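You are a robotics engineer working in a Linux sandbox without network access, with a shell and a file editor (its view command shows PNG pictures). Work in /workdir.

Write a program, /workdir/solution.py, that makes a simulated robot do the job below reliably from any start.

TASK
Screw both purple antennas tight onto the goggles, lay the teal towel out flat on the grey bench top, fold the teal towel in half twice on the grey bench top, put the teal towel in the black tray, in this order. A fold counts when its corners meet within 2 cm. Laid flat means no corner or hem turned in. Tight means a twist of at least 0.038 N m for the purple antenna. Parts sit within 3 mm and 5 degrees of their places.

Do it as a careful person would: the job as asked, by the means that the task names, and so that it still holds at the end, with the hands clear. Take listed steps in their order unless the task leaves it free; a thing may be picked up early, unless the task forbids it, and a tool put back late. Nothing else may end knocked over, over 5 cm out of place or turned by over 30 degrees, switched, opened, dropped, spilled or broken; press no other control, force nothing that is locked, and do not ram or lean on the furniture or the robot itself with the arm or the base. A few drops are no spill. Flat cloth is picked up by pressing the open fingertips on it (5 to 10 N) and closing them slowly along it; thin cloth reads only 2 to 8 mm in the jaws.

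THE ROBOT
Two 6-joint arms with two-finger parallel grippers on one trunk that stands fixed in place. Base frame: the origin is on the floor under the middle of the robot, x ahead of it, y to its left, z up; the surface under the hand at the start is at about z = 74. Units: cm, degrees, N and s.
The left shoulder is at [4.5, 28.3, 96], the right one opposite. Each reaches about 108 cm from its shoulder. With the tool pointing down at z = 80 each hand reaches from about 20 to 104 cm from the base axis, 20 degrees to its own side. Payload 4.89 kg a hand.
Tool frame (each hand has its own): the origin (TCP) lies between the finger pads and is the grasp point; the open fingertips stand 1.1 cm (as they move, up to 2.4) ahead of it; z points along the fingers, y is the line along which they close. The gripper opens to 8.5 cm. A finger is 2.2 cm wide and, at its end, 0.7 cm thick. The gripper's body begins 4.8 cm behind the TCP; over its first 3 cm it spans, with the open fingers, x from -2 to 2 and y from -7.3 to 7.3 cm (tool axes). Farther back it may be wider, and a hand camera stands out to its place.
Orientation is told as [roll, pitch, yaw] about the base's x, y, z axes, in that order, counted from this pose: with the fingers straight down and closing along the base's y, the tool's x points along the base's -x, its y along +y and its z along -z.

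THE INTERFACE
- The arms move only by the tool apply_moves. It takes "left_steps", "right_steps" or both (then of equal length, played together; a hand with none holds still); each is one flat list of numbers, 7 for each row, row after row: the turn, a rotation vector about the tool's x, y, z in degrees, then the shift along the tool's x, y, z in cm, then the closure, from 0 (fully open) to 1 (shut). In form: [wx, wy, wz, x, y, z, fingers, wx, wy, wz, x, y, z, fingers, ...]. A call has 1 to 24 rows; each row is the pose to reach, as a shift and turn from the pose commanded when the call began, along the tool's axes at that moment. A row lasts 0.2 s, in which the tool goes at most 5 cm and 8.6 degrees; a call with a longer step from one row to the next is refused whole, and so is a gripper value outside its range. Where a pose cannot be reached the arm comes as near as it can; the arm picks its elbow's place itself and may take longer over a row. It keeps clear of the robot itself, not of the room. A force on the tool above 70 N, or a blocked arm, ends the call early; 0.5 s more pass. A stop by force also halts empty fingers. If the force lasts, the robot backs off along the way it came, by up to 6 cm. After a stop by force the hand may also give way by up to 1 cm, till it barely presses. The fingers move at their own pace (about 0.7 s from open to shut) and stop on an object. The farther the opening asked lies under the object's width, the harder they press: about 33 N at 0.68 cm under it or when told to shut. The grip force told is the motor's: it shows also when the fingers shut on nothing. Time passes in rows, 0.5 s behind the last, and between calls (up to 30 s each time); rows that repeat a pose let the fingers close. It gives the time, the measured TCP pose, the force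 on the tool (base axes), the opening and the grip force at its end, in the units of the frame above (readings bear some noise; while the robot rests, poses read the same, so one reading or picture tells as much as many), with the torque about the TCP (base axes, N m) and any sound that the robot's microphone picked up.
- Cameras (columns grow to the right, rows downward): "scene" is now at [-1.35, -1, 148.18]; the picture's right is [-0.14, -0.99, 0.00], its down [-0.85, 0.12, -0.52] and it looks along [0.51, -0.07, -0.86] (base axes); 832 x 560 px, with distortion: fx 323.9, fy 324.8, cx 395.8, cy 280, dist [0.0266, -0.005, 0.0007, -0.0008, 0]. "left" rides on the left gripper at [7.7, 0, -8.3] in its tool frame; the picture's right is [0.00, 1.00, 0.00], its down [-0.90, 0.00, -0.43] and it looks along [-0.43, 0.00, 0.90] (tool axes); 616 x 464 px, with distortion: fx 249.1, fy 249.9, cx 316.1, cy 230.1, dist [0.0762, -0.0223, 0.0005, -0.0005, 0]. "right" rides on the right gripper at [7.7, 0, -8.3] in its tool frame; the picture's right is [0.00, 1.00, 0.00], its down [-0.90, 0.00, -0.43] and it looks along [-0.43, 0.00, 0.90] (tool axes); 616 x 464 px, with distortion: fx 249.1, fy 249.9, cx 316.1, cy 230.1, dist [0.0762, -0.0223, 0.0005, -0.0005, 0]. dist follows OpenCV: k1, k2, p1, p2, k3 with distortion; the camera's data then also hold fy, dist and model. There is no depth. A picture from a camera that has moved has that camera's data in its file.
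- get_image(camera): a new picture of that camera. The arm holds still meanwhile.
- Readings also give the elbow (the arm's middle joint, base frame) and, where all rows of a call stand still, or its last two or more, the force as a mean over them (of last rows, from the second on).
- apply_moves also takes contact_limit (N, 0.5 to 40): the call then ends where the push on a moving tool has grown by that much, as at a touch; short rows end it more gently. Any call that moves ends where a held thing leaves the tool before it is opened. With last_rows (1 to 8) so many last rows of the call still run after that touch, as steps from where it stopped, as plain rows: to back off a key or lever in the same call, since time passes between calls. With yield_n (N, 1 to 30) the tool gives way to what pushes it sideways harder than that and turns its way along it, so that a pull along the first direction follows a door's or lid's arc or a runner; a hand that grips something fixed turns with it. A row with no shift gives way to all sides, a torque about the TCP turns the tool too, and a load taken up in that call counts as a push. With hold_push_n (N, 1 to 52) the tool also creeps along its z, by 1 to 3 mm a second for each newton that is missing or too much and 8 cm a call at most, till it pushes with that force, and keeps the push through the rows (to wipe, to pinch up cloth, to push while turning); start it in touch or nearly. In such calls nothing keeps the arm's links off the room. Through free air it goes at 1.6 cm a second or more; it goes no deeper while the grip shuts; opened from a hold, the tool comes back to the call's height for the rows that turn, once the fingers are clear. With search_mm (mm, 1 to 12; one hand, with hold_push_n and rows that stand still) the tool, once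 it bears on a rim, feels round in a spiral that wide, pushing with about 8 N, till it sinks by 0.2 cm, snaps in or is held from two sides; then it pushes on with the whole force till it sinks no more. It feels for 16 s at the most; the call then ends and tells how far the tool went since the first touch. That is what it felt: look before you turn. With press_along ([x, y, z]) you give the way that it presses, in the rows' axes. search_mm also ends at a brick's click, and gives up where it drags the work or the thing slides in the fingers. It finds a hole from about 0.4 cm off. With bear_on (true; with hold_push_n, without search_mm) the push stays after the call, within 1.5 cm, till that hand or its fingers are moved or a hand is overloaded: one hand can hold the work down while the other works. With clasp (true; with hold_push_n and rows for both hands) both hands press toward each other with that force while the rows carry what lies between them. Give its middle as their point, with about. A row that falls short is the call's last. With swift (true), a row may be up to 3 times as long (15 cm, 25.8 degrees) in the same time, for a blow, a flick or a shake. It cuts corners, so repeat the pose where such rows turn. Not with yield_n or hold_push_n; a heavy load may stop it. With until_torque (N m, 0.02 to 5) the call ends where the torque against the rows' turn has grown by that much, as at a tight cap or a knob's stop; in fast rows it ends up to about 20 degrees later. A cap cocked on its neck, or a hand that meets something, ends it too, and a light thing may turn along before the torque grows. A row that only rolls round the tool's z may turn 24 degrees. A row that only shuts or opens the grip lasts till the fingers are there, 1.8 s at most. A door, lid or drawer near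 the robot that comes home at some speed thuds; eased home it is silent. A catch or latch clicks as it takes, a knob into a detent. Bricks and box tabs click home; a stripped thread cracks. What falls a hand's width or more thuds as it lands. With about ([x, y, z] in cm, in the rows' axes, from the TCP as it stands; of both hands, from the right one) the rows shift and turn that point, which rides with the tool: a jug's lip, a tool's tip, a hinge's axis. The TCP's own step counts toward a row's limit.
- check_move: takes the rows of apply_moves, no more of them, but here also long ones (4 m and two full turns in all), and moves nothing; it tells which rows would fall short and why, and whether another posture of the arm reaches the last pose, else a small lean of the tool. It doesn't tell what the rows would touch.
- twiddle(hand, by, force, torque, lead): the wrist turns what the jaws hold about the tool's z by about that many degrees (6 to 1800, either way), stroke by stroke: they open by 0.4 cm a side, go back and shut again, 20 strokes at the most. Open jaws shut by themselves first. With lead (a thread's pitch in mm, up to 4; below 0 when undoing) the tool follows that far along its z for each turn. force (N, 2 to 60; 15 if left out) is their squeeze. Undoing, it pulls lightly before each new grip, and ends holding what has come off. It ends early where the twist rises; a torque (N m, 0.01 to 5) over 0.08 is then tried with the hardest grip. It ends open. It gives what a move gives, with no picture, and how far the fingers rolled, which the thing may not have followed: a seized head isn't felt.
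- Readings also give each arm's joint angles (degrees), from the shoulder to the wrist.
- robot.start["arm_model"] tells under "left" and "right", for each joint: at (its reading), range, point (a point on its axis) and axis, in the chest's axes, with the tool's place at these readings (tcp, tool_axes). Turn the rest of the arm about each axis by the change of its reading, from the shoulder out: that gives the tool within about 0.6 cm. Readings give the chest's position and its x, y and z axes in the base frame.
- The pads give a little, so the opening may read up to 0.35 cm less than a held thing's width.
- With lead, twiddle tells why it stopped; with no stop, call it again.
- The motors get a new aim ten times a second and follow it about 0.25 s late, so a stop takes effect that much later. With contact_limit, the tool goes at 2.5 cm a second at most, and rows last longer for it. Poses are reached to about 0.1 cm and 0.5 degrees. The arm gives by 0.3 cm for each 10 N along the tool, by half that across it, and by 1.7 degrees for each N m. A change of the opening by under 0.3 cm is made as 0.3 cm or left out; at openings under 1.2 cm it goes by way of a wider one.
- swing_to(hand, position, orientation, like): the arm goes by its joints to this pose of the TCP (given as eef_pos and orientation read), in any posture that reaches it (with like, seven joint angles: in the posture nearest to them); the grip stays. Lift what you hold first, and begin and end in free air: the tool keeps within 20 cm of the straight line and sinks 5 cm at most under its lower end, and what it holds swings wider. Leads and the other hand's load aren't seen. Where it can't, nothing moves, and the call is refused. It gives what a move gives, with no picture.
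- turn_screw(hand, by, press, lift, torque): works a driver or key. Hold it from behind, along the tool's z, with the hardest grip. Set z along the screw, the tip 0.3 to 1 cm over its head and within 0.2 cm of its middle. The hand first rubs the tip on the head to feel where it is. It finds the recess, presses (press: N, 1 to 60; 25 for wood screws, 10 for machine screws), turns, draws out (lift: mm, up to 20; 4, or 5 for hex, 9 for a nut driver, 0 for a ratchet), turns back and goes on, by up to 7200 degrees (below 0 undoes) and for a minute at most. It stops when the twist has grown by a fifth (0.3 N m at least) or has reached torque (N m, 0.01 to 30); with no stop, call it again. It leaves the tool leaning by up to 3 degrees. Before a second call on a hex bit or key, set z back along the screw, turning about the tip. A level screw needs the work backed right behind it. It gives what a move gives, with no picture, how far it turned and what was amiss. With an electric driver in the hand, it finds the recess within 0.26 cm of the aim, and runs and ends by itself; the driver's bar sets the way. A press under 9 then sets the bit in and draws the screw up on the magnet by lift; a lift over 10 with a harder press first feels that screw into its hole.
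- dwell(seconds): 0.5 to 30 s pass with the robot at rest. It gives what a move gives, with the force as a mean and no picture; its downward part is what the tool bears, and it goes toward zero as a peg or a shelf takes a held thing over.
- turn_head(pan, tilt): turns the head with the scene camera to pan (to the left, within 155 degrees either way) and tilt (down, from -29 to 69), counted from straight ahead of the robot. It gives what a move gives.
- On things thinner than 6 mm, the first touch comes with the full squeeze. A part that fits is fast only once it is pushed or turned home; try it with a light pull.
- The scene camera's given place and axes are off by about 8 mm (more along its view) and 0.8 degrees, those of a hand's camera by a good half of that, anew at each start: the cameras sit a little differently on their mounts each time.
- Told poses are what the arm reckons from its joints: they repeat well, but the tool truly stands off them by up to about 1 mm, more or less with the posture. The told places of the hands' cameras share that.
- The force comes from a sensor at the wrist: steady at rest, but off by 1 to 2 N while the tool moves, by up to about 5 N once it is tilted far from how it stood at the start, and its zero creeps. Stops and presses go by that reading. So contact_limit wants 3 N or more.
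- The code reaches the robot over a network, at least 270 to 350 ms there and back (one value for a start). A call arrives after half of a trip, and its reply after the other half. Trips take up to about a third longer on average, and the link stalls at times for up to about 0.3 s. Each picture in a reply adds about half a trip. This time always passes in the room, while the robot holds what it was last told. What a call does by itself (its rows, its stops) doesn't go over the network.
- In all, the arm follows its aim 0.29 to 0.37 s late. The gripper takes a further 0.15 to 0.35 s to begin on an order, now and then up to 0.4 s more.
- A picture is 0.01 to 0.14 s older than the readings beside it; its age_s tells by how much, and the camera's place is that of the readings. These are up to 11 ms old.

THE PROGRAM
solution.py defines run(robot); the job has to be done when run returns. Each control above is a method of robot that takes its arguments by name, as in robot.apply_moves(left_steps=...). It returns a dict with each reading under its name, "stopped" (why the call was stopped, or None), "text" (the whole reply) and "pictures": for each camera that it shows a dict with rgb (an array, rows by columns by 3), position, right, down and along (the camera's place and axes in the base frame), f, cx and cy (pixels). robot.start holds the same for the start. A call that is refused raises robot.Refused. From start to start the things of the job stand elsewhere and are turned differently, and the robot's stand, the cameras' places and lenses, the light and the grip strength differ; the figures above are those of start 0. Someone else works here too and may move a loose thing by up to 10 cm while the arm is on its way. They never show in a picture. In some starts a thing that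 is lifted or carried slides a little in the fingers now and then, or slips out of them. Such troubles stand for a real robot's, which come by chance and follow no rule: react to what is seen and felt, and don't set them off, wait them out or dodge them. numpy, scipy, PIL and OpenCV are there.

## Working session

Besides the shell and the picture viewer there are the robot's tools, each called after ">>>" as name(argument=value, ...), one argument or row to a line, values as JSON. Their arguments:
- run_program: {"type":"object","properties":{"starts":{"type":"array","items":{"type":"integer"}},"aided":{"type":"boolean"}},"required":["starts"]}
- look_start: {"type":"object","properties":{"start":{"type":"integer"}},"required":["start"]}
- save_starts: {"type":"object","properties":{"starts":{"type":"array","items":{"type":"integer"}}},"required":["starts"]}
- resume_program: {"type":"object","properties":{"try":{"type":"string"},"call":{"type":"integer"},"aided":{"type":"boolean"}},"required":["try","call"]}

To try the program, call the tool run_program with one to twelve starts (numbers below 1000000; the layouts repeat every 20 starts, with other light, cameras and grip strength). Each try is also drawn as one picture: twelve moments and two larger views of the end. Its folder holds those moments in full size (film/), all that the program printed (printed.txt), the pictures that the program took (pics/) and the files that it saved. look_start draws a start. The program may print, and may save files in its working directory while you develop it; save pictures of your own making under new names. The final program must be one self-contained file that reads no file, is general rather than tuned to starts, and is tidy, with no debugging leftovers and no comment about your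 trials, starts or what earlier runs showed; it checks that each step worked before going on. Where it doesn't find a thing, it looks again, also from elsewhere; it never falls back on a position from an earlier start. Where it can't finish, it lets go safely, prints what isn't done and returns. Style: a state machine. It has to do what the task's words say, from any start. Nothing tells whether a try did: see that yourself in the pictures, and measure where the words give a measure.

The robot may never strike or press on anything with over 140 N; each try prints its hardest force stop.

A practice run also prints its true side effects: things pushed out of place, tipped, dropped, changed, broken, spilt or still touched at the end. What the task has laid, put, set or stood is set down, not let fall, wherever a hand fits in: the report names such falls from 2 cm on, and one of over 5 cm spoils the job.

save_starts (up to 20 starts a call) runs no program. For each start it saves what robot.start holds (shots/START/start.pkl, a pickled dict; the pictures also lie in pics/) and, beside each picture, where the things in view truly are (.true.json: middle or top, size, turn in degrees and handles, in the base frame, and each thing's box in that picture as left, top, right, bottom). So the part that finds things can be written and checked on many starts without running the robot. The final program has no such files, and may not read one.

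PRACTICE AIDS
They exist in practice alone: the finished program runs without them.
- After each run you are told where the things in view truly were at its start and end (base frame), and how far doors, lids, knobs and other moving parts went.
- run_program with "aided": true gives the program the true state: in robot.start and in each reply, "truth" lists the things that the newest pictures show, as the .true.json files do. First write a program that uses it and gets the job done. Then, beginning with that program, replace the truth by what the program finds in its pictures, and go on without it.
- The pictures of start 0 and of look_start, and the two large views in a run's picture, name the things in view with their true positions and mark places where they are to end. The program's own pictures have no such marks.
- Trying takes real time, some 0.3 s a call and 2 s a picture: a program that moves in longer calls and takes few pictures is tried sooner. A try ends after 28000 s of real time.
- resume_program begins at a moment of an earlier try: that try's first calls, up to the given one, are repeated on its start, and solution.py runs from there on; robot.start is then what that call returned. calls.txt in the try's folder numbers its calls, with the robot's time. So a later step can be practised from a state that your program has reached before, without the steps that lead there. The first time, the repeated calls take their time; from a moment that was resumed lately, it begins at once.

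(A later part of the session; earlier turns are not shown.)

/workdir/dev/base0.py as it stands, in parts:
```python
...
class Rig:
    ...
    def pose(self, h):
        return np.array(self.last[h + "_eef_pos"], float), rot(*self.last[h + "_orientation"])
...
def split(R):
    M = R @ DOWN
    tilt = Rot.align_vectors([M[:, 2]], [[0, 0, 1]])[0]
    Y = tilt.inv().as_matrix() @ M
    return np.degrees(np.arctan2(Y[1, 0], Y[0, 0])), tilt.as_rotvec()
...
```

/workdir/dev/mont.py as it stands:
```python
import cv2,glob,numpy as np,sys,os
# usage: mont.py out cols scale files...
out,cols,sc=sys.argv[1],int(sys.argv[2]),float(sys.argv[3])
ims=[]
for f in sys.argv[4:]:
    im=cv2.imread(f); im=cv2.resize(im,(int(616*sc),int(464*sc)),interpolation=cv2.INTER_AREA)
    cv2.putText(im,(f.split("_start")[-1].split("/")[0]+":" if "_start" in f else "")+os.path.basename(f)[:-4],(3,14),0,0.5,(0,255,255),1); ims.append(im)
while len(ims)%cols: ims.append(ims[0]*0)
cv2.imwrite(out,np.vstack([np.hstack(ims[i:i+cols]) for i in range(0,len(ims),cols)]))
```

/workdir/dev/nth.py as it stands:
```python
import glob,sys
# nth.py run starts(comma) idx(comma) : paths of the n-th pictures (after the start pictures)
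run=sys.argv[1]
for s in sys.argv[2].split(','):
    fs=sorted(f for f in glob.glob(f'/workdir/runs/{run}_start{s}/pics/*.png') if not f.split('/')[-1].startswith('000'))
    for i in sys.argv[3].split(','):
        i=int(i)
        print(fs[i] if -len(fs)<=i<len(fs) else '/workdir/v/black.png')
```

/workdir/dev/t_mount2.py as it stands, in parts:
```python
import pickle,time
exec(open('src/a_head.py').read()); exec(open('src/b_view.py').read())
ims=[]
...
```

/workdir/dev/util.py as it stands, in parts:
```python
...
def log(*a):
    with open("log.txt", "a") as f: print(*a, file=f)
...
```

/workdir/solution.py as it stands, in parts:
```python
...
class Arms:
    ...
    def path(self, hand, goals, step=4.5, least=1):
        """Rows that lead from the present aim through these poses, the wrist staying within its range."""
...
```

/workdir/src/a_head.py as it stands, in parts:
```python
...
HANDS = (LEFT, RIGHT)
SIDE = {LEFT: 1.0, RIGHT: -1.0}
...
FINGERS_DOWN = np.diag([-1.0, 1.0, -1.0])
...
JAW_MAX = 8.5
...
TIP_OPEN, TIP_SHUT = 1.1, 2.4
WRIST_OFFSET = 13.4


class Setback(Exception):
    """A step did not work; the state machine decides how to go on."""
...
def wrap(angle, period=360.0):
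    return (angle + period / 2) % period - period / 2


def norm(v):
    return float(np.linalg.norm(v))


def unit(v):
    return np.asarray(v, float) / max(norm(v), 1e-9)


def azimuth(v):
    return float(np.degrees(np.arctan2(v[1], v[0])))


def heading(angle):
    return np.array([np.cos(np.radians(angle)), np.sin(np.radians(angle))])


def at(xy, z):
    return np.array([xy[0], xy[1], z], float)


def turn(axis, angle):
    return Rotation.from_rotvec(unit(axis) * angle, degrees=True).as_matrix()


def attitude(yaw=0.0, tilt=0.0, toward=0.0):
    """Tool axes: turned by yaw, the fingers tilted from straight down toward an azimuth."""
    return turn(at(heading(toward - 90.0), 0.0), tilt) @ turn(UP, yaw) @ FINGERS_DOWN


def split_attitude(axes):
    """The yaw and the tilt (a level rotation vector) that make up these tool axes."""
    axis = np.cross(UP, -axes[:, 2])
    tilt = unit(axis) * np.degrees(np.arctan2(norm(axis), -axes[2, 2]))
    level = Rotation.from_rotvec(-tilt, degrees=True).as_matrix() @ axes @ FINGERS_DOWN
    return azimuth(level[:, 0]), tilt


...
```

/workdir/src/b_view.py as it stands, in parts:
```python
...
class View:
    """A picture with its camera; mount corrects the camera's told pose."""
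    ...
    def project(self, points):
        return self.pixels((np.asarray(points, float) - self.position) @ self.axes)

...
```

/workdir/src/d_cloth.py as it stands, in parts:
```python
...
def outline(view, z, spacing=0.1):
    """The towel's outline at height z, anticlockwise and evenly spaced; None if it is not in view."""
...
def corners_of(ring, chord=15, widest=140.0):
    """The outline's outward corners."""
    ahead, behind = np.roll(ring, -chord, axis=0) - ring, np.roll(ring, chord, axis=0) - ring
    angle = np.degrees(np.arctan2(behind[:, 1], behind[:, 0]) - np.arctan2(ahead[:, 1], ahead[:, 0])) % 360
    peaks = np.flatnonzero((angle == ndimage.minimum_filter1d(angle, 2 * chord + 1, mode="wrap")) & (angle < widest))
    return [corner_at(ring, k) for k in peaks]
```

View /workdir/v/a.png

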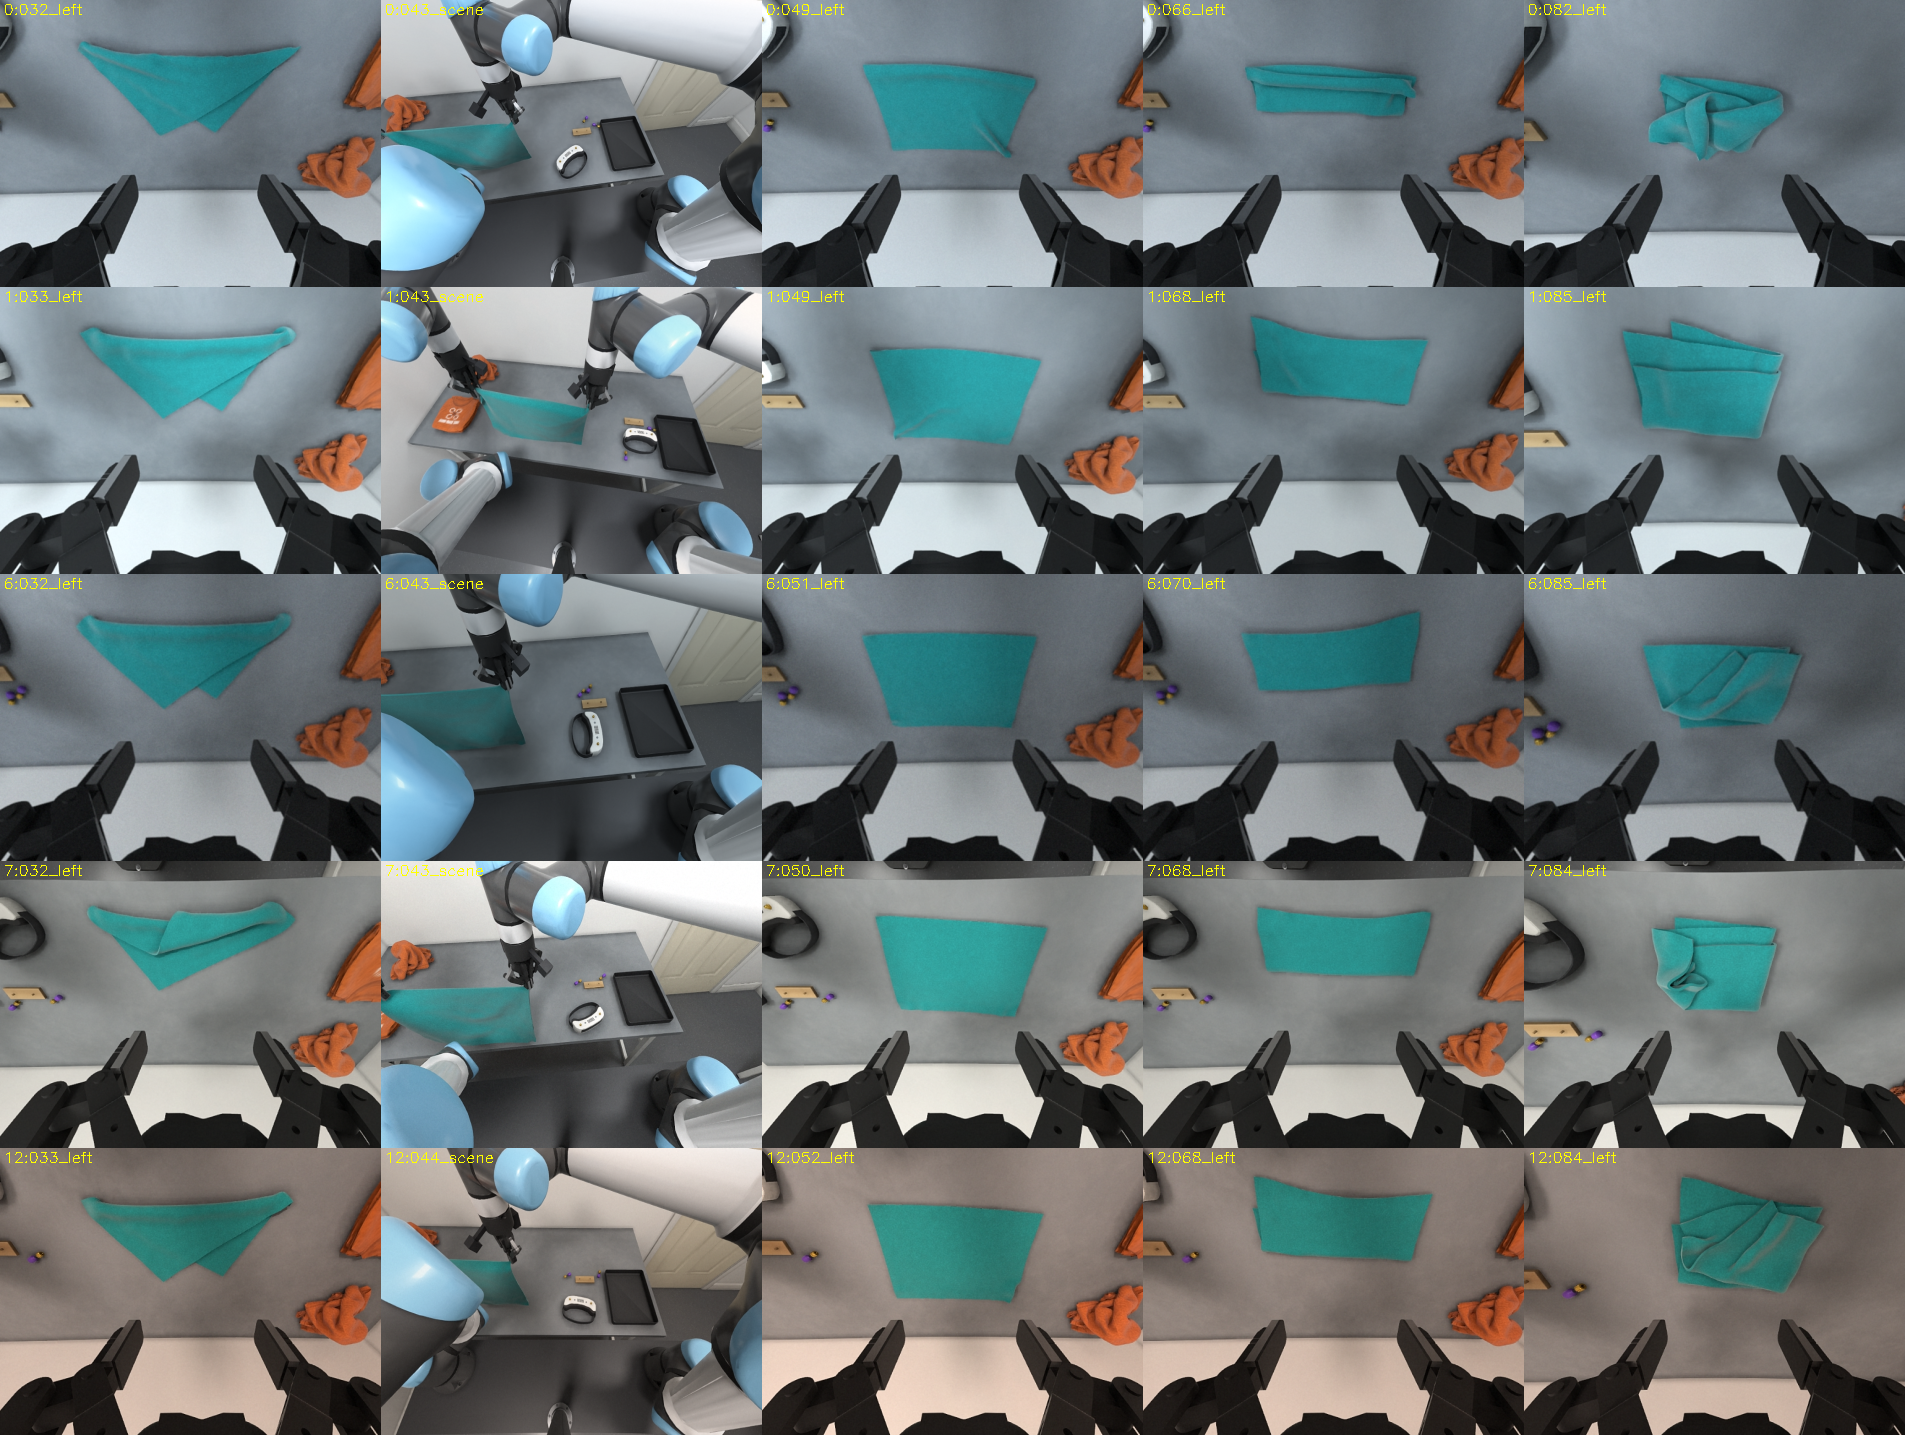

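```bash
cd /workdir && for s in 2 4 9 19 14 8; do echo "== $s"; sed -n '4,22p' runs/009_start$s/log.txt | cut -c1-200 | grep -v "^TWIN\|^FLAT" | tail -n 11; done; python3 dev/mont.py v/a.png 4 0.75 $(python3 dev/nth.py 009 2,4,9,19,17,8 3,4)
```

```text
== 2
t 51.1 [71.66, 16.12, 100.38] [-0.2, -0.2, 89.9] F [0.0, -0.6, -0.2] w 0.36 gf 3.0  ([[68.7, 31.1, 74.3], [71.7, 16.1, 99.3], [64.6, 52.7, 77.3], [71.7, 65.3, 99.9]], 0.29, 99.9)
t 55.0 [41.66, 64.88, 76.82] [0.1, -0.1, -89.9] F [2.8, -0.7, 6.0] w 0.36 gf 25.9 
t 55.0 [41.65, 15.11, 76.81] [-0.2, -0.1, 89.9] F [0.6, -0.4, 1.0] w 0.40 gf 3.6  ([[64.5, 31.4, 74.3], [41.7, 15.1, 75.7], [56.1, 53.8, 74.3], [41.7, 66.1, 76.2]], 0.53, 76.7)
  pressed t 78.2 [41.84, 64.78, 78.24] [-0.5, 0.2, 107.2] F [0.1, -0.2, 0.7] w 5.04 gf 0.1 
  pressed t 78.2 [63.28, 30.18, 78.77] [-0.1, 0.3, -10.7] F [0.5, -0.6, 0.6] w 5.04 gf 0.0 
  closed t 85.0 [41.92, 64.84, 76.64] [-0.3, 0.4, 107.6] F [-0.3, -0.9, 7.5] w 0.40 gf 25.9 
  closed t 85.0 [63.33, 30.26, 76.66] [0.5, 0.2, -10.4] F [-0.2, 1.8, 6.5] w 0.32 gf 25.5 
t 88.2 [40.87, 63.81, 82.36] [-0.3, 0.3, 107.6] F [0.7, 0.0, -0.2] w 0.40 gf 25.8 
t 88.2 [62.33, 30.95, 81.23] [0.2, 0.2, -10.5] F [0.3, -0.6, -0.8] w 0.32 gf 25.9  ([[63.3, 30.8, 78.7], [41.5, 15.5, 74.3], [56.1, 53.7, 74.3], [40.5, 65.1, 79.9]], 0.52, 81.4)
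t 90.0 [42.31, 64.7, 80.38] [-0.3, 0.3, 107.6] F [0.1, -0.6, 0.4] w 0.40 gf 25.7 
t 90.0 [62.49, 30.99, 80.92] [0.3, 0.1, -10.4] F [0.1, -0.3, -0.5] w 0.32 gf 25.6  ([[63.4, 30.8, 78.4], [41.5, 15.4, 74.3], [56.1, 53.7, 74.3], [41.9, 66.0, 78.0]], 0.52, 79.5)
== 4
  closed t 39.9 [52.21, 2.06, 76.6] [-0.1, -0.4, 90.0] F [0.3, 0.0, 6.6] w 0.28 gf 41.9 
t 44.3 [71.47, 49.13, 100.72] [-0.1, -0.1, -90.1] F [0.0, -0.4, -0.5] w 0.28 gf 31.8 
t 44.3 [71.72, 1.13, 100.69] [-0.1, -0.2, 90.0] F [-0.1, 0.9, -0.4] w 0.23 gf 42.8  ([[72.4, 16.5, 74.9], [71.8, 1.0, 99.5], [70.2, 37.7, 78.4], [71.4, 51.6, 99.7]], 0.26, 100.8)
t 48.3 [41.35, 49.79, 76.85] [-0.3, 0.3, -90.0] F [0.3, -0.3, 0.0] w 0.28 gf 30.7 
t 48.3 [41.71, 0.13, 76.84] [-0.1, -0.2, 90.0] F [0.7, -0.2, 1.2] w 0.23 gf 41.2  ([[64.7, 17.0, 74.6], [41.8, 0.1, 75.6], [63.0, 37.0, 74.3], [41.3, 52.2, 75.8]], 0.57, 76.9)
  pressed t 64.7 [40.86, 50.98, 76.02] [0.3, 0.0, 119.2] F [-0.5, -0.6, 11.4] w 5.08 gf 2.1 
  pressed t 64.7 [64.12, 17.1, 76.06] [-0.2, 0.0, -9.4] F [-1.1, 0.0, 7.2] w 5.04 gf 0.3 
  closed t 67.0 [40.86, 50.93, 76.28] [0.2, 0.0, 119.2] F [0.3, 0.0, 1.0] w 3.13 gf 0.0 stopped in row 3 (left hand): the held thing left the tool; the commanded pose is now the measured one
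  closed t 67.0 [64.15, 17.17, 76.3] [0.0, 0.0, -9.3] F [-0.6, 0.0, 1.0] w 3.13 gf 0.9 stopped in row 3 (left hand): the held thing left the tool; the commanded pose is now the measured one
t 73.3 [36.72, 43.02, 109.94] [-0.1, 0.3, 84.5] F [0.0, 0.0, -0.3] w 0.00 gf 30.3 
t 73.3 [36.74, 1.07, 110.03] [0.0, -0.1, -44.0] F [0.4, -0.4, 0.5] w 0.00 gf 31.6  ([[64.7, 17.2, 74.9], [41.8, 0.1, 75.9], [63.0, 37.0, 74.3], [40.6, 51.9, 75.0]], 0.58, 77.3)
== 9
  closed t 45.4 [51.98, 13.15, 76.7] [-0.2, -0.4, 90.2] F [3.6, 0.3, 6.8] w 0.28 gf 35.8 
t 48.9 [68.04, 58.99, 100.49] [0.7, -0.1, 90.1] F [-0.1, -0.5, -1.6] w 0.60 gf 3.6 
t 48.9 [67.9, 11.07, 100.48] [0.0, -0.1, 90.1] F [1.6, 1.0, -1.6] w 0.28 gf 35.8  ([[70.0, 26.4, 75.6], [67.9, 10.3, 99.9], [60.4, 45.0, 77.1], [68.0, 60.3, 98.1]], 0.26, 99.9)
t 53.0 [37.78, 59.69, 76.83] [0.5, -0.1, 90.1] F [0.3, -0.8, 0.4] w 0.60 gf 3.7 
t 53.0 [37.94, 10.26, 76.91] [-0.4, -0.3, 90.1] F [3.8, 0.7, 5.5] w 0.28 gf 36.0  ([[59.8, 26.6, 74.3], [37.9, 9.5, 76.4], [57.0, 44.5, 74.9], [37.7, 61.1, 74.5]], 0.49, 77.1)
  pressed t 70.2 [36.17, 58.15, 75.87] [0.3, -0.3, 117.7] F [-0.2, -0.1, 6.4] w 6.08 gf 2.0 
  pressed t 70.2 [58.22, 27.01, 76.04] [-0.9, 0.2, -9.4] F [0.2, -1.6, 8.1] w 6.08 gf 2.3 
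  closed t 73.6 [36.31, 58.2, 76.35] [0.0, -0.1, 117.7] F [-0.1, -0.2, 0.3] w 3.80 gf 0.6 stopped in row 3 (left hand): the held thing left the tool; the commanded pose is now the measured one
  closed t 73.6 [58.25, 26.91, 76.53] [-0.8, 0.0, -9.2] F [0.3, -0.6, 3.7] w 3.48 gf 1.0 stopped in row 3 (left hand): the held thing left the tool; the commanded pose is now the measured one
t 80.3 [33.09, 53.02, 109.97] [-0.1, -0.3, 81.6] F [0.0, -0.2, -0.2] w 0.00 gf 28.9 
t 80.3 [33.05, 11.0, 109.79] [0.1, 0.0, -45.3] F [1.2, -0.7, -0.3] w 0.00 gf 28.4  ([[60.0, 27.2, 74.3], [36.6, 9.9, 74.3], [57.2, 44.5, 74.8], [35.5, 60.0, 76.1]], 0.52, 77.9)
== 19
  closed t 41.9 [61.53, 23.16, 76.98] [-0.1, -0.1, 90.0] F [1.5, 2.1, 7.5] w 0.28 gf 22.5 
t 46.1 [73.04, 63.45, 101.5] [-0.1, 0.0, 90.1] F [-0.9, -1.6, 0.7] w 0.40 gf 21.8 
t 46.1 [70.44, 16.86, 101.5] [-0.2, -0.2, 90.0] F [-0.4, 0.7, 0.1] w 0.20 gf 20.8  ([[70.3, 33.9, 74.3], [67.3, 14.3, 93.3], [70.7, 46.8, 79.6], [73.1, 65.1, 99.3]], 0.2, 101.4)
t 50.3 [43.08, 64.29, 77.51] [-0.1, 0.0, 90.1] F [-0.2, -1.5, 0.7] w 0.40 gf 22.3 
t 50.3 [40.53, 16.04, 77.5] [-0.1, -0.2, 90.0] F [-0.1, 0.7, 0.3] w 0.20 gf 20.0  ([[67.0, 32.0, 74.3], [45.9, 12.0, 74.8], [60.4, 45.3, 74.6], [43.1, 66.0, 75.3]], 0.61, 77.4)
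  pressed t 74.7 [41.28, 63.99, 79.51] [-0.1, -0.1, 114.0] F [0.1, -1.0, 1.1] w 5.00 gf 0.0 
  pressed t 74.7 [65.17, 28.68, 81.06] [0.3, -0.4, -6.0] F [-0.3, 0.6, 0.6] w 5.05 gf 0.0 
  closed t 78.0 [41.3, 63.99, 78.82] [-0.2, -0.1, 114.0] F [0.3, -0.7, 0.1] w 0.00 gf 22.0 
  closed t 78.0 [65.27, 28.69, 79.49] [0.3, -0.4, -6.0] F [-0.6, 0.0, 0.6] w 0.00 gf 22.5 
t 81.5 [40.27, 62.97, 84.79] [-0.2, -0.1, 114.0] F [0.3, -0.6, 0.8] w 0.00 gf 22.4 
t 81.5 [64.26, 29.32, 84.43] [0.6, -0.7, -6.0] F [-0.1, -0.5, -0.1] w 0.00 gf 23.3  ([[67.0, 32.0, 74.3], [43.9, 13.6, 74.8], [60.4, 45.2, 74.5], [40.9, 65.1, 75.8]], 0.61, 76.7)
== 14
  pressed t 13.3 [62.27, 1.66, 76.1] [0.4, 0.0, -62.0] F [0.5, -0.3, 6.1] w 6.08 gf 1.7 
  closed t 18.0 [62.36, 1.64, 76.67] [0.2, -0.2, -62.2] F [1.8, -0.1, 7.4] w 0.36 gf 44.3 
t 22.9 [58.98, -4.92, 127.75] [-0.1, -0.1, -87.6] F [0.3, 0.1, -1.1] w 0.36 gf 44.9  ([[63.8, -9.9, 86.2], [59.0, -2.7, 77.2], [50.7, -16.0, 105.1], [58.8, -3.2, 125.8]], 0.13, 127.9)
  pressed t 31.9 [59.03, -1.2, 75.85] [0.0, 0.0, 89.8] F [-0.3, -0.2, 6.2] w 6.03 gf 1.0 
  closed t 36.7 [58.99, -1.19, 76.38] [0.0, 0.0, 90.1] F [-0.3, -1.4, 8.8] w 0.00 gf 36.1 
t 39.0 [58.71, 1.1, 129.51] [0.0, -0.1, -87.5] F [0.5, -0.3, 0.7] w 0.36 gf 45.0 
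t 39.0 [58.73, -1.12, 96.45] [0.0, 0.0, 90.1] F [0.1, 0.3, 0.4] w 0.00 gf 36.4  ([[67.5, -4.3, 91.4], [68.9, -2.7, 83.3], [52.7, 1.2, 108.7], [58.6, 2.8, 127.5]], 0.15, 129.7)
== 8
t 48.6 [68.4, 58.76, 100.57] [-0.5, 0.1, -89.9] F [0.1, -0.6, -0.3] w 0.35 gf 24.6 
t 48.6 [67.88, 10.94, 100.67] [0.0, 0.2, 0.1] F [-1.5, 0.8, -0.4] w 0.28 gf 25.0  ([[69.3, 25.9, 74.5], [67.6, 11.0, 99.4], [68.0, 44.9, 77.0], [68.4, 60.0, 100.1]], 0.21, 100.1)
t 52.6 [38.09, 59.8, 76.9] [-0.7, 0.5, -89.8] F [0.4, -0.6, 0.1] w 0.40 gf 25.0 
t 52.6 [38.03, 10.24, 76.99] [0.2, -0.5, 0.0] F [2.9, 0.6, 7.3] w 0.25 gf 25.1  ([[60.3, 25.9, 74.3], [37.7, 10.2, 75.7], [57.6, 45.1, 74.8], [38.1, 61.1, 76.4]], 0.54, 76.8)
  pressed t 68.4 [36.45, 59.21, 76.67] [0.3, 0.4, 27.1] F [-0.8, -0.7, 4.9] w 5.08 gf 1.0 
  pressed t 68.4 [59.29, 26.02, 76.46] [0.2, 0.1, 78.7] F [-0.6, -0.9, 6.6] w 5.05 gf 1.2 
  closed t 77.8 [36.6, 59.03, 76.96] [-0.2, 0.6, 27.3] F [3.0, -6.1, 6.7] w 0.80 gf 6.9 
  closed t 77.8 [59.13, 26.18, 76.79] [0.4, -0.2, 79.0] F [-4.5, 3.8, 7.4] w 0.20 gf 25.4 
STOP stopped in row 13 (right hand): the held thing left the tool; the commanded pose is now the measured one
t 83.4 [41.12, 51.32, 111.08] [0.5, 0.2, -7.8] F [0.3, 0.0, -0.2] w 0.40 gf 25.4 
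t 83.4 [40.98, 12.59, 111.05] [-0.5, 0.1, 43.5] F [-0.5, 0.3, 0.5] w 0.00 gf 20.4  ([[56.0, 59.5, 74.3], [39.5, 35.1, 74.3], [48.3, 56.6, 85.5], [39.9, 51.5, 111.0]], 0.26, 111.0)
```

View /workdir/v/a.png

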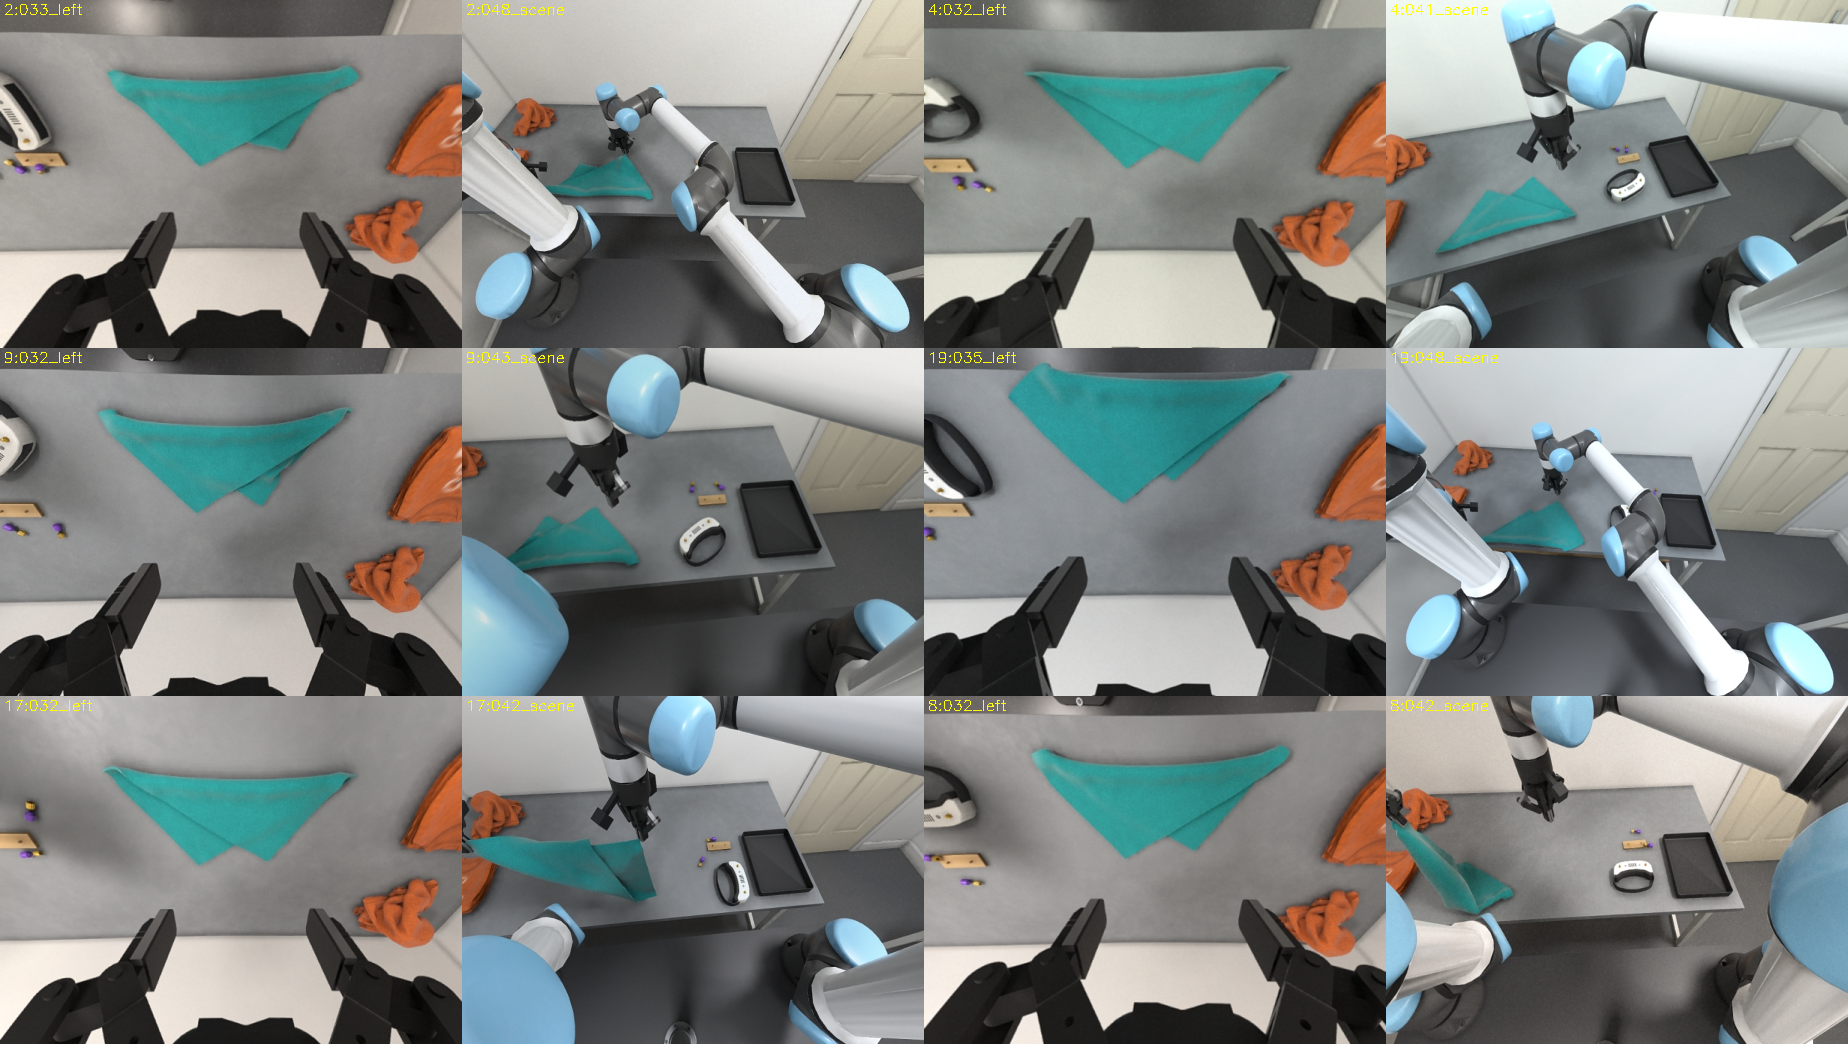

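```bash
cd /workdir && python3 - <<'EOF'
import pickle,numpy as np
d=pickle.load(open('shots/0/start.pkl','rb'))
np.set_printoptions(precision=2,suppress=True)
for h in ('left','right'):
    m=d['arm_model'][h]
    for k,v in m.items(): print(h,k,np.array(v).round(2).tolist())
print([k for k in d.keys()])
EOF
grep -n "row" runs/009_start2/calls.txt | head -3; sed -n 1,8p runs/009_start2/calls.txt | cut -c1-200
```

```text
left at [6.21, -3.25, 0.0, 99.54, 96.29, 90.0, 6.21]
left range [[-170.0, 170.0], [-95.0, 112.0], [0.0, 0.0], [2.0, 164.0], [-66.0, 273.0], [-170.0, 170.0], [-175.0, 175.0]]
left point [[6.0, 42.0, 0.0], [4.51, 28.28, 0.0], [4.51, 28.28, 0.0], [3.53, 41.56, 42.43], [42.27, 37.35, 38.13], [40.89, 24.72, 38.13], [50.83, 23.64, 28.13]]
left axis [[0.0, 0.0, -1.0], [0.11, 0.99, 0.0], [0.0, 0.0, 0.0], [0.11, 0.99, 0.0], [-0.11, -0.99, 0.0], [0.99, -0.11, -0.0], [0.0, 0.0, 1.0]]
1 1.2 s dwell
2 2.6 s dwell
3 3.0 s get_image
4 4.7 s dwell
5 5.1 s get_image
6 6.9 s apply_moves
7 9.5 s apply_moves
8 11.1 s apply_movesTraceback (most recent call last):
  File "<stdin>", line 6, in <module>
numpy._core._exceptions._UFuncOutputCastingError: Cannot cast ufunc 'multiply' output from dtype('float64') to dtype('bool') with casting rule 'same_kind'
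```

```bash
cd /workdir && python3 - <<'EOF'
import pickle,numpy as np
d=pickle.load(open('shots/0/start.pkl','rb'))
for h in ('left','right'):
    m=d['arm_model'][h]
    print(h,{k:v for k,v in m.items() if k not in('at','range','point','axis')}, m['range'], m['point'])
print([k for k in d.keys()]); print(d['chest position'] if 'chest position' in d else None)
for s in range(20):
    d=pickle.load(open(f'shots/{s}/start.pkl','rb')); print(s,d['left_eef_pos'],d['right_eef_pos'],d['left_orientation'],d['chest position'],d['head pan, tilt'],d['pictures']['scene']['position'])
EOF
```

```text
left {'slides': [False, False, False, False, False, False, False], 'tcp': [50.83, 23.64, 13.93], 'tool_axes': [[-1.0, 0.0, 0.0001], [0.0, 1.0, 0.0], [-0.0001, 0.0, -1.0]]} [[-170.0, 170.0], [-95.0, 112.0], [0.0, 0.0], [2.0, 164.0], [-66.0, 273.0], [-170.0, 170.0], [-175.0, 175.0]] [[6.0, 42.0, 0.0], [4.51, 28.28, 0.0], [4.51, 28.28, 0.0], [3.53, 41.56, 42.43], [42.27, 37.35, 38.13], [40.89, 24.72, 38.13], [50.83, 23.64, 28.13]]
right {'slides': [False, False, False, False, False, False, False], 'tcp': [50.64, -23.99, 13.62], 'tool_axes': [[-1.0, 0.0, 0.0005], [0.0, 1.0, 0.0], [-0.0005, 0.0, -1.0]]} [[-170.0, 170.0], [-95.0, 112.0], [0.0, 0.0], [2.0, 164.0], [-66.0, 273.0], [-170.0, 170.0], [-175.0, 175.0]] [[6.0, -42.0, 0.0], [4.6, -28.27, 0.0], [4.6, -28.27, 0.0], [3.26, -41.57, 42.42], [41.99, -37.64, 37.83], [40.71, -25.0, 37.83], [50.65, -23.99, 27.82]]
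['stopped', 'text', 't', 'left_eef_pos', 'left_orientation', 'left_ft_force', 'left_torque', 'left_gripper_width', 'left_grasp_force', 'left_joint angles', 'left_elbow', 'right_eef_pos', 'right_orientation', 'right_ft_force', 'right_torque', 'right_gripper_width', 'right_grasp_force', 'right_joint angles', 'right_elbow', 'chest position', 'chest axes', 'head pan, tilt', 'pictures', 'arm_model']
[-0.01, 0.0, 96.0]
0 [50.82, 23.65, 109.94] [50.64, -23.98, 109.61] [0.0, 0.0, 0.0] [-0.01, 0.0, 96.0] [-7.9, 59.0] [ -1.35  -1.   148.18]
1 [55.81, 5.07, 109.76] [57.6, -45.67, 105.44] [-0.1, 0.0, 0.1] [0.01, 0.0, 95.99] [7.7, 58.5] [ -1.28   0.99 148.24]
2 [55.7, 25.32, 102.02] [51.46, -22.19, 104.36] [0.0, 0.0, 0.0] [0.01, 0.0, 95.99] [0.6, 54.0] [-6.7000e-01  8.0000e-02  1.4885e+02]
3 [54.65, 12.43, 102.13] [51.92, -37.89, 100.66] [0.0, 0.0, 0.0] [-0.0, 0.02, 96.01] [-11.0, 52.4] [ -0.63  -1.55 149.07]
4 [53.69, 16.09, 105.27] [57.58, -42.43, 104.15] [0.0, 0.1, 0.1] [0.01, -0.01, 96.01] [-13.0, 51.6] [ -0.61  -1.84 149.19]
5 [52.21, 28.64, 100.83] [52.85, -18.67, 108.1] [0.0, 0.0, 0.0] [0.01, 0.01, 96.0] [-2.5, 66.7] [ -2.34  -0.27 147.26]
6 [54.12, 14.71, 108.13] [66.7, -24.08, 103.74] [0.0, 0.0, 0.0] [0.02, -0.01, 96.0] [-5.4, 58.8] [ -1.29  -0.7  148.21]
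7 [52.91, 18.56, 106.51] [49.65, -26.04, 108.09] [0.0, 0.0, 0.0] [0.01, -0.01, 96.01] [-5.1, 56.0] [ -0.94  -0.69 148.56]
8 [69.67, 28.38, 101.28] [59.95, -34.27, 107.96] [0.0, 0.0, 0.0] [0.01, 0.01, 95.98] [-2.7, 55.3] [ -0.84  -0.37 148.66]
9 [56.73, 20.24, 106.33] [54.01, -28.67, 101.49] [0.0, 0.0, 0.0] [0.0, -0.01, 95.99] [-5.4, 54.8] [ -0.73  -0.74 148.64]
10 [51.84, 21.24, 109.62] [68.4, -39.43, 99.83] [0.0, 0.0, -0.1] [-0.0, 0.02, 95.99] [-6.5, 52.7] [ -0.57  -0.91 149.03]
11 [55.09, 10.5, 108.13] [54.97, -42.9, 101.75] [0.0, -0.1, 0.0] [0.02, 0.0, 96.0] [-16.6, 51.1] [ -0.69  -2.36 149.25]
12 [54.82, 31.67, 102.53] [60.22, -13.76, 101.87] [0.0, 0.1, 0.0] [-0.01, -0.01, 96.0] [0.5, 59.1] [-1.2900e+00  6.0000e-02  1.4816e+02]
13 [54.52, 13.01, 110.04] [65.71, -40.13, 104.63] [0.0, 0.0, 0.0] [-0.01, -0.01, 96.02] [-6.1, 55.1] [ -0.84  -0.83 148.69]
14 [55.66, 6.55, 103.78] [49.81, -33.22, 101.89] [0.0, 0.1, 0.0] [-0.01, -0.01, 96.01] [-15.0, 50.2] [ -0.53  -2.17 149.39]
15 [59.08, 19.01, 106.51] [67.05, -30.04, 101.73] [0.0, 0.0, 0.0] [-0.0, -0.03, 96.0] [-8.7, 59.4] [ -1.42  -1.1  148.12]
16 [55.2, 9.61, 105.57] [46.66, -48.37, 100.53] [0.0, 0.0, 0.0] [0.01, 0.01, 95.99] [7.6, 60.2] [ -1.5    0.95 148.03]
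17 [55.42, 8.54, 109.37] [58.79, -30.16, 101.24] [0.0, 0.0, 0.1] [-0.01, -0.0, 95.99] [-5.3, 57.9] [ -1.18  -0.68 148.31]
18 [55.24, 9.41, 110.03] [64.39, -48.33, 105.11] [0.0, 0.0, 0.0] [0.0, 0.03, 96.01] [-16.2, 49.0] [ -0.47  -2.37 149.55]
19 [65.95, 35.28, 107.14] [54.59, -12.56, 108.67] [0.0, 0.0, 0.0] [-0.01, -0.01, 95.99] [2.8, 53.5] [ -0.62   0.4  148.92]
```

```bash
cd /workdir && python3 - <<'EOF'
import re
p='src/a_head.py'; s=open(p).read()
s=s.replace('''WRIST_OFFSET = 13.4
''','''CAMERA_OUT = 7.7

# The arm: from the TCP to the wrist, the wrist's two offsets, and the two long links nearly stretched.
HAND_LENGTH, WRIST_BACK, WRIST_OFFSET, ARM_SPAN = 24.2, 10.0, 13.4, 80.0
''')
open(p,'w').write(s)
EOF
cat > src/c_arms.py <<'EOF'


# ---------------------------------------------------------------- the arms

class Pose:
    """A place and attitude of a TCP, with the jaws' opening."""

    def __init__(self, position, axes, opening):
        self.position, self.axes, self.opening = np.array(position, float), axes, float(opening)

    def but(self, position=None, axes=None, opening=None, shift=(0, 0, 0)):
        return Pose((self.position if position is None else np.array(position, float)) + shift,
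                    self.axes if axes is None else axes, self.opening if opening is None else opening)


class Arms:
    """Moves the two hands between poses of the base frame and takes their pictures."""

    def __init__(self, robot):
        self.robot = robot
        self.reading = robot.dwell(seconds=0.5)
        self.aim = {hand: self.measured(hand) for hand in HANDS}
        self.mount = {}
        self.root = {hand: np.array(robot.start["arm_model"][hand]["point"][0]) + self.reading["chest position"]
                     for hand in HANDS}

    def measured(self, hand, opening=None):
        axes = Rotation.from_euler("xyz", self.reading[hand + "_orientation"], degrees=True).as_matrix()
        return Pose(self.reading[hand + "_eef_pos"], axes @ FINGERS_DOWN,
                    min(self.width(hand), JAW_MAX) if opening is None else opening)

    def width(self, hand):
        return self.reading[hand + "_gripper_width"]

    def force(self, hand):
        return np.array(self.reading[hand + "_ft_force"], float)

    def yaw(self, hand):
        return split_attitude(self.aim[hand].axes)[0]

    def facing(self, hand, position):
        """The yaw at which the wrist stands in the middle of its range."""
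        out = position[:2] - self.root[hand][:2]
        return azimuth(out) + SIDE[hand] * np.degrees(np.arcsin(min(1.0, WRIST_OFFSET / norm(out))))

    def wrist_turn(self, hand, position, yaw):
        return wrap(yaw - self.facing(hand, position))

    def easier_yaw(self, hand, place, yaw, later_place=None, later_turn=0.0):
        """The yaw or its opposite, whichever leaves the wrist more room here and after a later turn."""
        swing = 0.0 if later_place is None else wrap(self.facing(hand, later_place) - self.facing(hand, place))

        def strain(choice):
            now = self.wrist_turn(hand, place, choice)
            return max(abs(now), abs(now + later_turn - swing))

        return min((yaw, yaw + 180.0), key=strain)

    def reaches(self, hand, position, axes=FINGERS_DOWN):
        wrist = position - HAND_LENGTH * axes[:, 2]
        across = at(heading(self.facing(hand, wrist) + 90.0), 0.0)
        wrist = wrist + WRIST_BACK * unit(np.cross(across, axes[:, 2])) + SIDE[hand] * WRIST_OFFSET * across
        return norm(wrist - self.root[hand]) < ARM_SPAN

    def upright(self, hand, position, yaw, opening):
        """A pose with the fingers down, or leaning outward as little as the arm's reach demands."""
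        position = np.array(position, float)
        for tilt in range(0, 65, 5):
            axes = attitude(yaw, tilt, self.facing(hand, position))
            if self.reaches(hand, position, axes):
                return Pose(position, axes, opening)
        raise Setback("a place is out of reach")

    def paths(self, goals, step, least=1):
        """Rows that lead the hands through their poses in step, the wrists staying within their range."""
        goals = {hand: goal if isinstance(goal, list) else [goal] for hand, goal in goals.items()}
        rows, last = {hand: [] for hand in goals}, dict(self.aim)
        for k in range(max(map(len, goals.values()))):
            legs, count = {}, least
            for hand, poses in goals.items():
                goal = poses[min(k, len(poses) - 1)]
                start, end = self.coordinates(hand, last[hand]), self.coordinates(hand, goal)
                legs[hand], last[hand] = (start, end - start), goal
                shift, rotation = norm((end - start)[:3]), norm((end - start)[3:6])
                only_rolls = len(goals) == 1 and norm((end - start)[:5]) < 1e-6
                count = max(count, int(np.ceil(max(shift / step, rotation / (22.0 if only_rolls else 7.6)))))
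            for hand, (start, change) in legs.items():
                for q in start + change * np.arange(1, count + 1)[:, None] / count:
                    lean = Rotation.from_rotvec([q[3], q[4], 0], degrees=True).as_matrix()
                    rows[hand].append(Pose(q[:3], lean @ attitude(q[5]), q[6] if least > 1 else last[hand].opening))
        return rows

    def coordinates(self, hand, pose):
        yaw, tilt = split_attitude(pose.axes)
        yaw = self.facing(hand, pose.position) + self.wrist_turn(hand, pose.position, yaw)
        return np.concatenate([pose.position, tilt[:2], [yaw, pose.opening]])

    def numbers(self, hand, rows):
        base, flat = self.aim[hand], []
        for row in rows:
            flat += [*Rotation.from_matrix(base.axes.T @ row.axes).as_rotvec(degrees=True),
                     *(base.axes.T @ (row.position - base.position)), np.clip(1 - row.opening / JAW_MAX, 0, 1)]
        return [float(value) for value in flat]

    def note(self, reply, hands=()):
        """Take in a reply; the named hands are aimed anew at where they stand."""
        self.reading = reply
        for hand in hands:
            self.aim[hand] = self.measured(hand, self.aim[hand].opening)
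        return reply

    def rest(self, seconds=0.5, hands=()):
        self.note(self.robot.dwell(seconds=seconds), hands)

    def miss(self, hand, pose):
        """How far the hand stands from a pose: cm, degrees."""
        now = self.measured(hand)
        return np.array([norm(now.position - pose.position),
                         np.degrees(Rotation.from_matrix(now.axes.T @ pose.axes).magnitude())])

    def play(self, rows, **options):
        """Play the hands' rows together; returns why they ended early, or None."""
        length = len(next(iter(rows.values())))
        size = int(np.ceil(length / np.ceil(length / 24)))
        for first in range(0, length, size):
            part = {hand: poses[first:first + size] for hand, poses in rows.items()}
            steps = {hand + "_steps": self.numbers(hand, poses) for hand, poses in part.items()}
            self.reading = reply = self.robot.apply_moves(**steps, **options)
            self.aim.update({hand: poses[-1] for hand, poses in part.items()})
            stopped = reply["stopped"]
            if stopped or "hold_push_n" in options:
                self.note(reply, part)
            elif any(np.any(self.miss(hand, self.aim[hand]) > (1.2, 4.0)) for hand in part):
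                self.note(reply, part)
                stopped = "the arm fell short"
            if stopped:
                log("STOP", stopped[:140], reply["text"][:0 if reply["stopped"] else 700])  # dev
                return stopped
        return None

    def move(self, goals, step=4.5):
        """Move through free air; goals maps each hand to a pose or a list of poses."""
        stopped = self.play(self.paths(goals, step))
        if stopped:
            raise Setback("a move was stopped: " + stopped)

    def settle(self, goals):
        """Stand at these poses exactly, whatever the last touch left in the arms' aim."""
        for _ in range(3):
            off = [hand for hand, pose in goals.items() if np.any(self.miss(hand, pose) > (0.12, 0.6))]
            if not off:
                return
            self.rest(hands=off)
            self.move({hand: goals[hand] for hand in off})

    def jaws(self, openings, rows=1, **options):
        goals = {hand: self.aim[hand].but(opening=width) for hand, width in openings.items()}
        return self.play(self.paths(goals, 1.0, least=rows), **options)

    def view(self, camera):
        return View(self.robot.get_image(camera=camera)["pictures"][camera], self.mount.get(camera))
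EOF
cat > dev/load.py <<'EOF'
import glob, json, sys, os, pickle
import numpy as np, cv2
from PIL import Image
G = {}
for f in sorted(glob.glob('/workdir/src/[a-y]_*.py')): exec(open(f).read(), G)
G['log'] = print
globals().update({k: v for k, v in G.items() if not k.startswith('__')})
def picture(path):
    d = json.load(open(path[:-4] + '.json')); d = d.get('camera', d) if isinstance(d.get('camera'), dict) else d
    d['rgb'] = np.array(Image.open(path).convert('RGB')); return d
def pics(run, s):
    return sorted(f for f in glob.glob(f'/workdir/runs/{run}_start{s}/pics/*.png') if not os.path.basename(f).startswith('000'))
def mounts(run, s):
    m = {}
    for l in open(f'/workdir/runs/{run}_start{s}/log.txt'):
        if l.startswith('mount'): m[l.split()[1]] = np.array(l.split('[')[1].split(']')[0].split(), float)
    return m
def view_of(path):
    run, s = path.split('/runs/')[1].split('/')[0].split('_start'); cam = path[:-4].split('_')[-1]
    return View(picture(path), mounts(run, s).get(cam))
EOF
cat runs/009_start0/pics/032_left.json; ls runs/009_start0/pics | grep true | head -3
```

```text
{"position": [31.98, 37.06, 118.55], "right": [0.0016, 1.0, 0.0032], "down": [0.8141, -0.0032, 0.5808], "along": [0.5808, 0.0016, -0.8141], "f": 249.1, "cx": 316.1, "cy": 230.1, "fy": 249.9, "dist": [0.0762, -0.0223, 0.0005, -0.0005, 0], "model": "radial", "age_s": 0.038}
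```

```bash
cd /workdir && cat > dev/t1.py <<'EOF'
exec(open('/workdir/dev/load.py').read())
rows=[]
for s in (0,1,2,4,6,7,8,9,12,17,19):
    v=view_of(pics('009',s)[3]); ring=outline(v,74.3)
    c=ring.mean(axis=0)
    xs,ys=np.meshgrid(np.arange(-18,18,.15),np.arange(30,-30,-.15),indexing='ij')
    P=np.stack([c[0]-xs,c[1]+ys,0*xs+74.5],-1); px=v.project(P).astype(np.float32)
    im=cv2.remap(v.rgb,px[...,0],px[...,1],cv2.INTER_LINEAR)
    L=np.log(cv2.remap(v.light,px[...,0],px[...,1],cv2.INTER_LINEAR))
    g=np.clip(128+(L-ndimage.gaussian_filter(L,5))*1500,0,255).astype(np.uint8)
    im=im[...,::-1].copy()
    for k in corners_of(ring):
        u=(int((30-(k.tip[1]-c[1]))/.15),int((18-(k.tip[0]-c[0]))/.15)); cv2.circle(im,u,4,(0,0,255),1); cv2.putText(im,'%.0f'%k.angle,u,0,.4,(0,255,255))
    cv2.putText(im,str(s),(3,14),0,.5,(0,255,255))
    rows.append(np.hstack([im,cv2.cvtColor(g,8)]))
rows.append(rows[0]*0)
cv2.imwrite('/workdir/v/a.png',np.vstack([np.hstack(rows[i:i+2]) for i in range(0,12,2)]))
EOF
python3 dev/t1.py
```

```text
/workdir/dev/t1.py:9: RuntimeWarning: divide by zero encountered in log
  L=np.log(cv2.remap(v.light,px[...,0],px[...,1],cv2.INTER_LINEAR))
/workdir/dev/t1.py:10: RuntimeWarning: invalid value encountered in subtract
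  g=np.clip(128+(L-ndimage.gaussian_filter(L,5))*1500,0,255).astype(np.uint8)
/workdir/dev/t1.py:10: RuntimeWarning: invalid value encountered in cast
  g=np.clip(128+(L-ndimage.gaussian_filter(L,5))*1500,0,255).astype(np.uint8)
```

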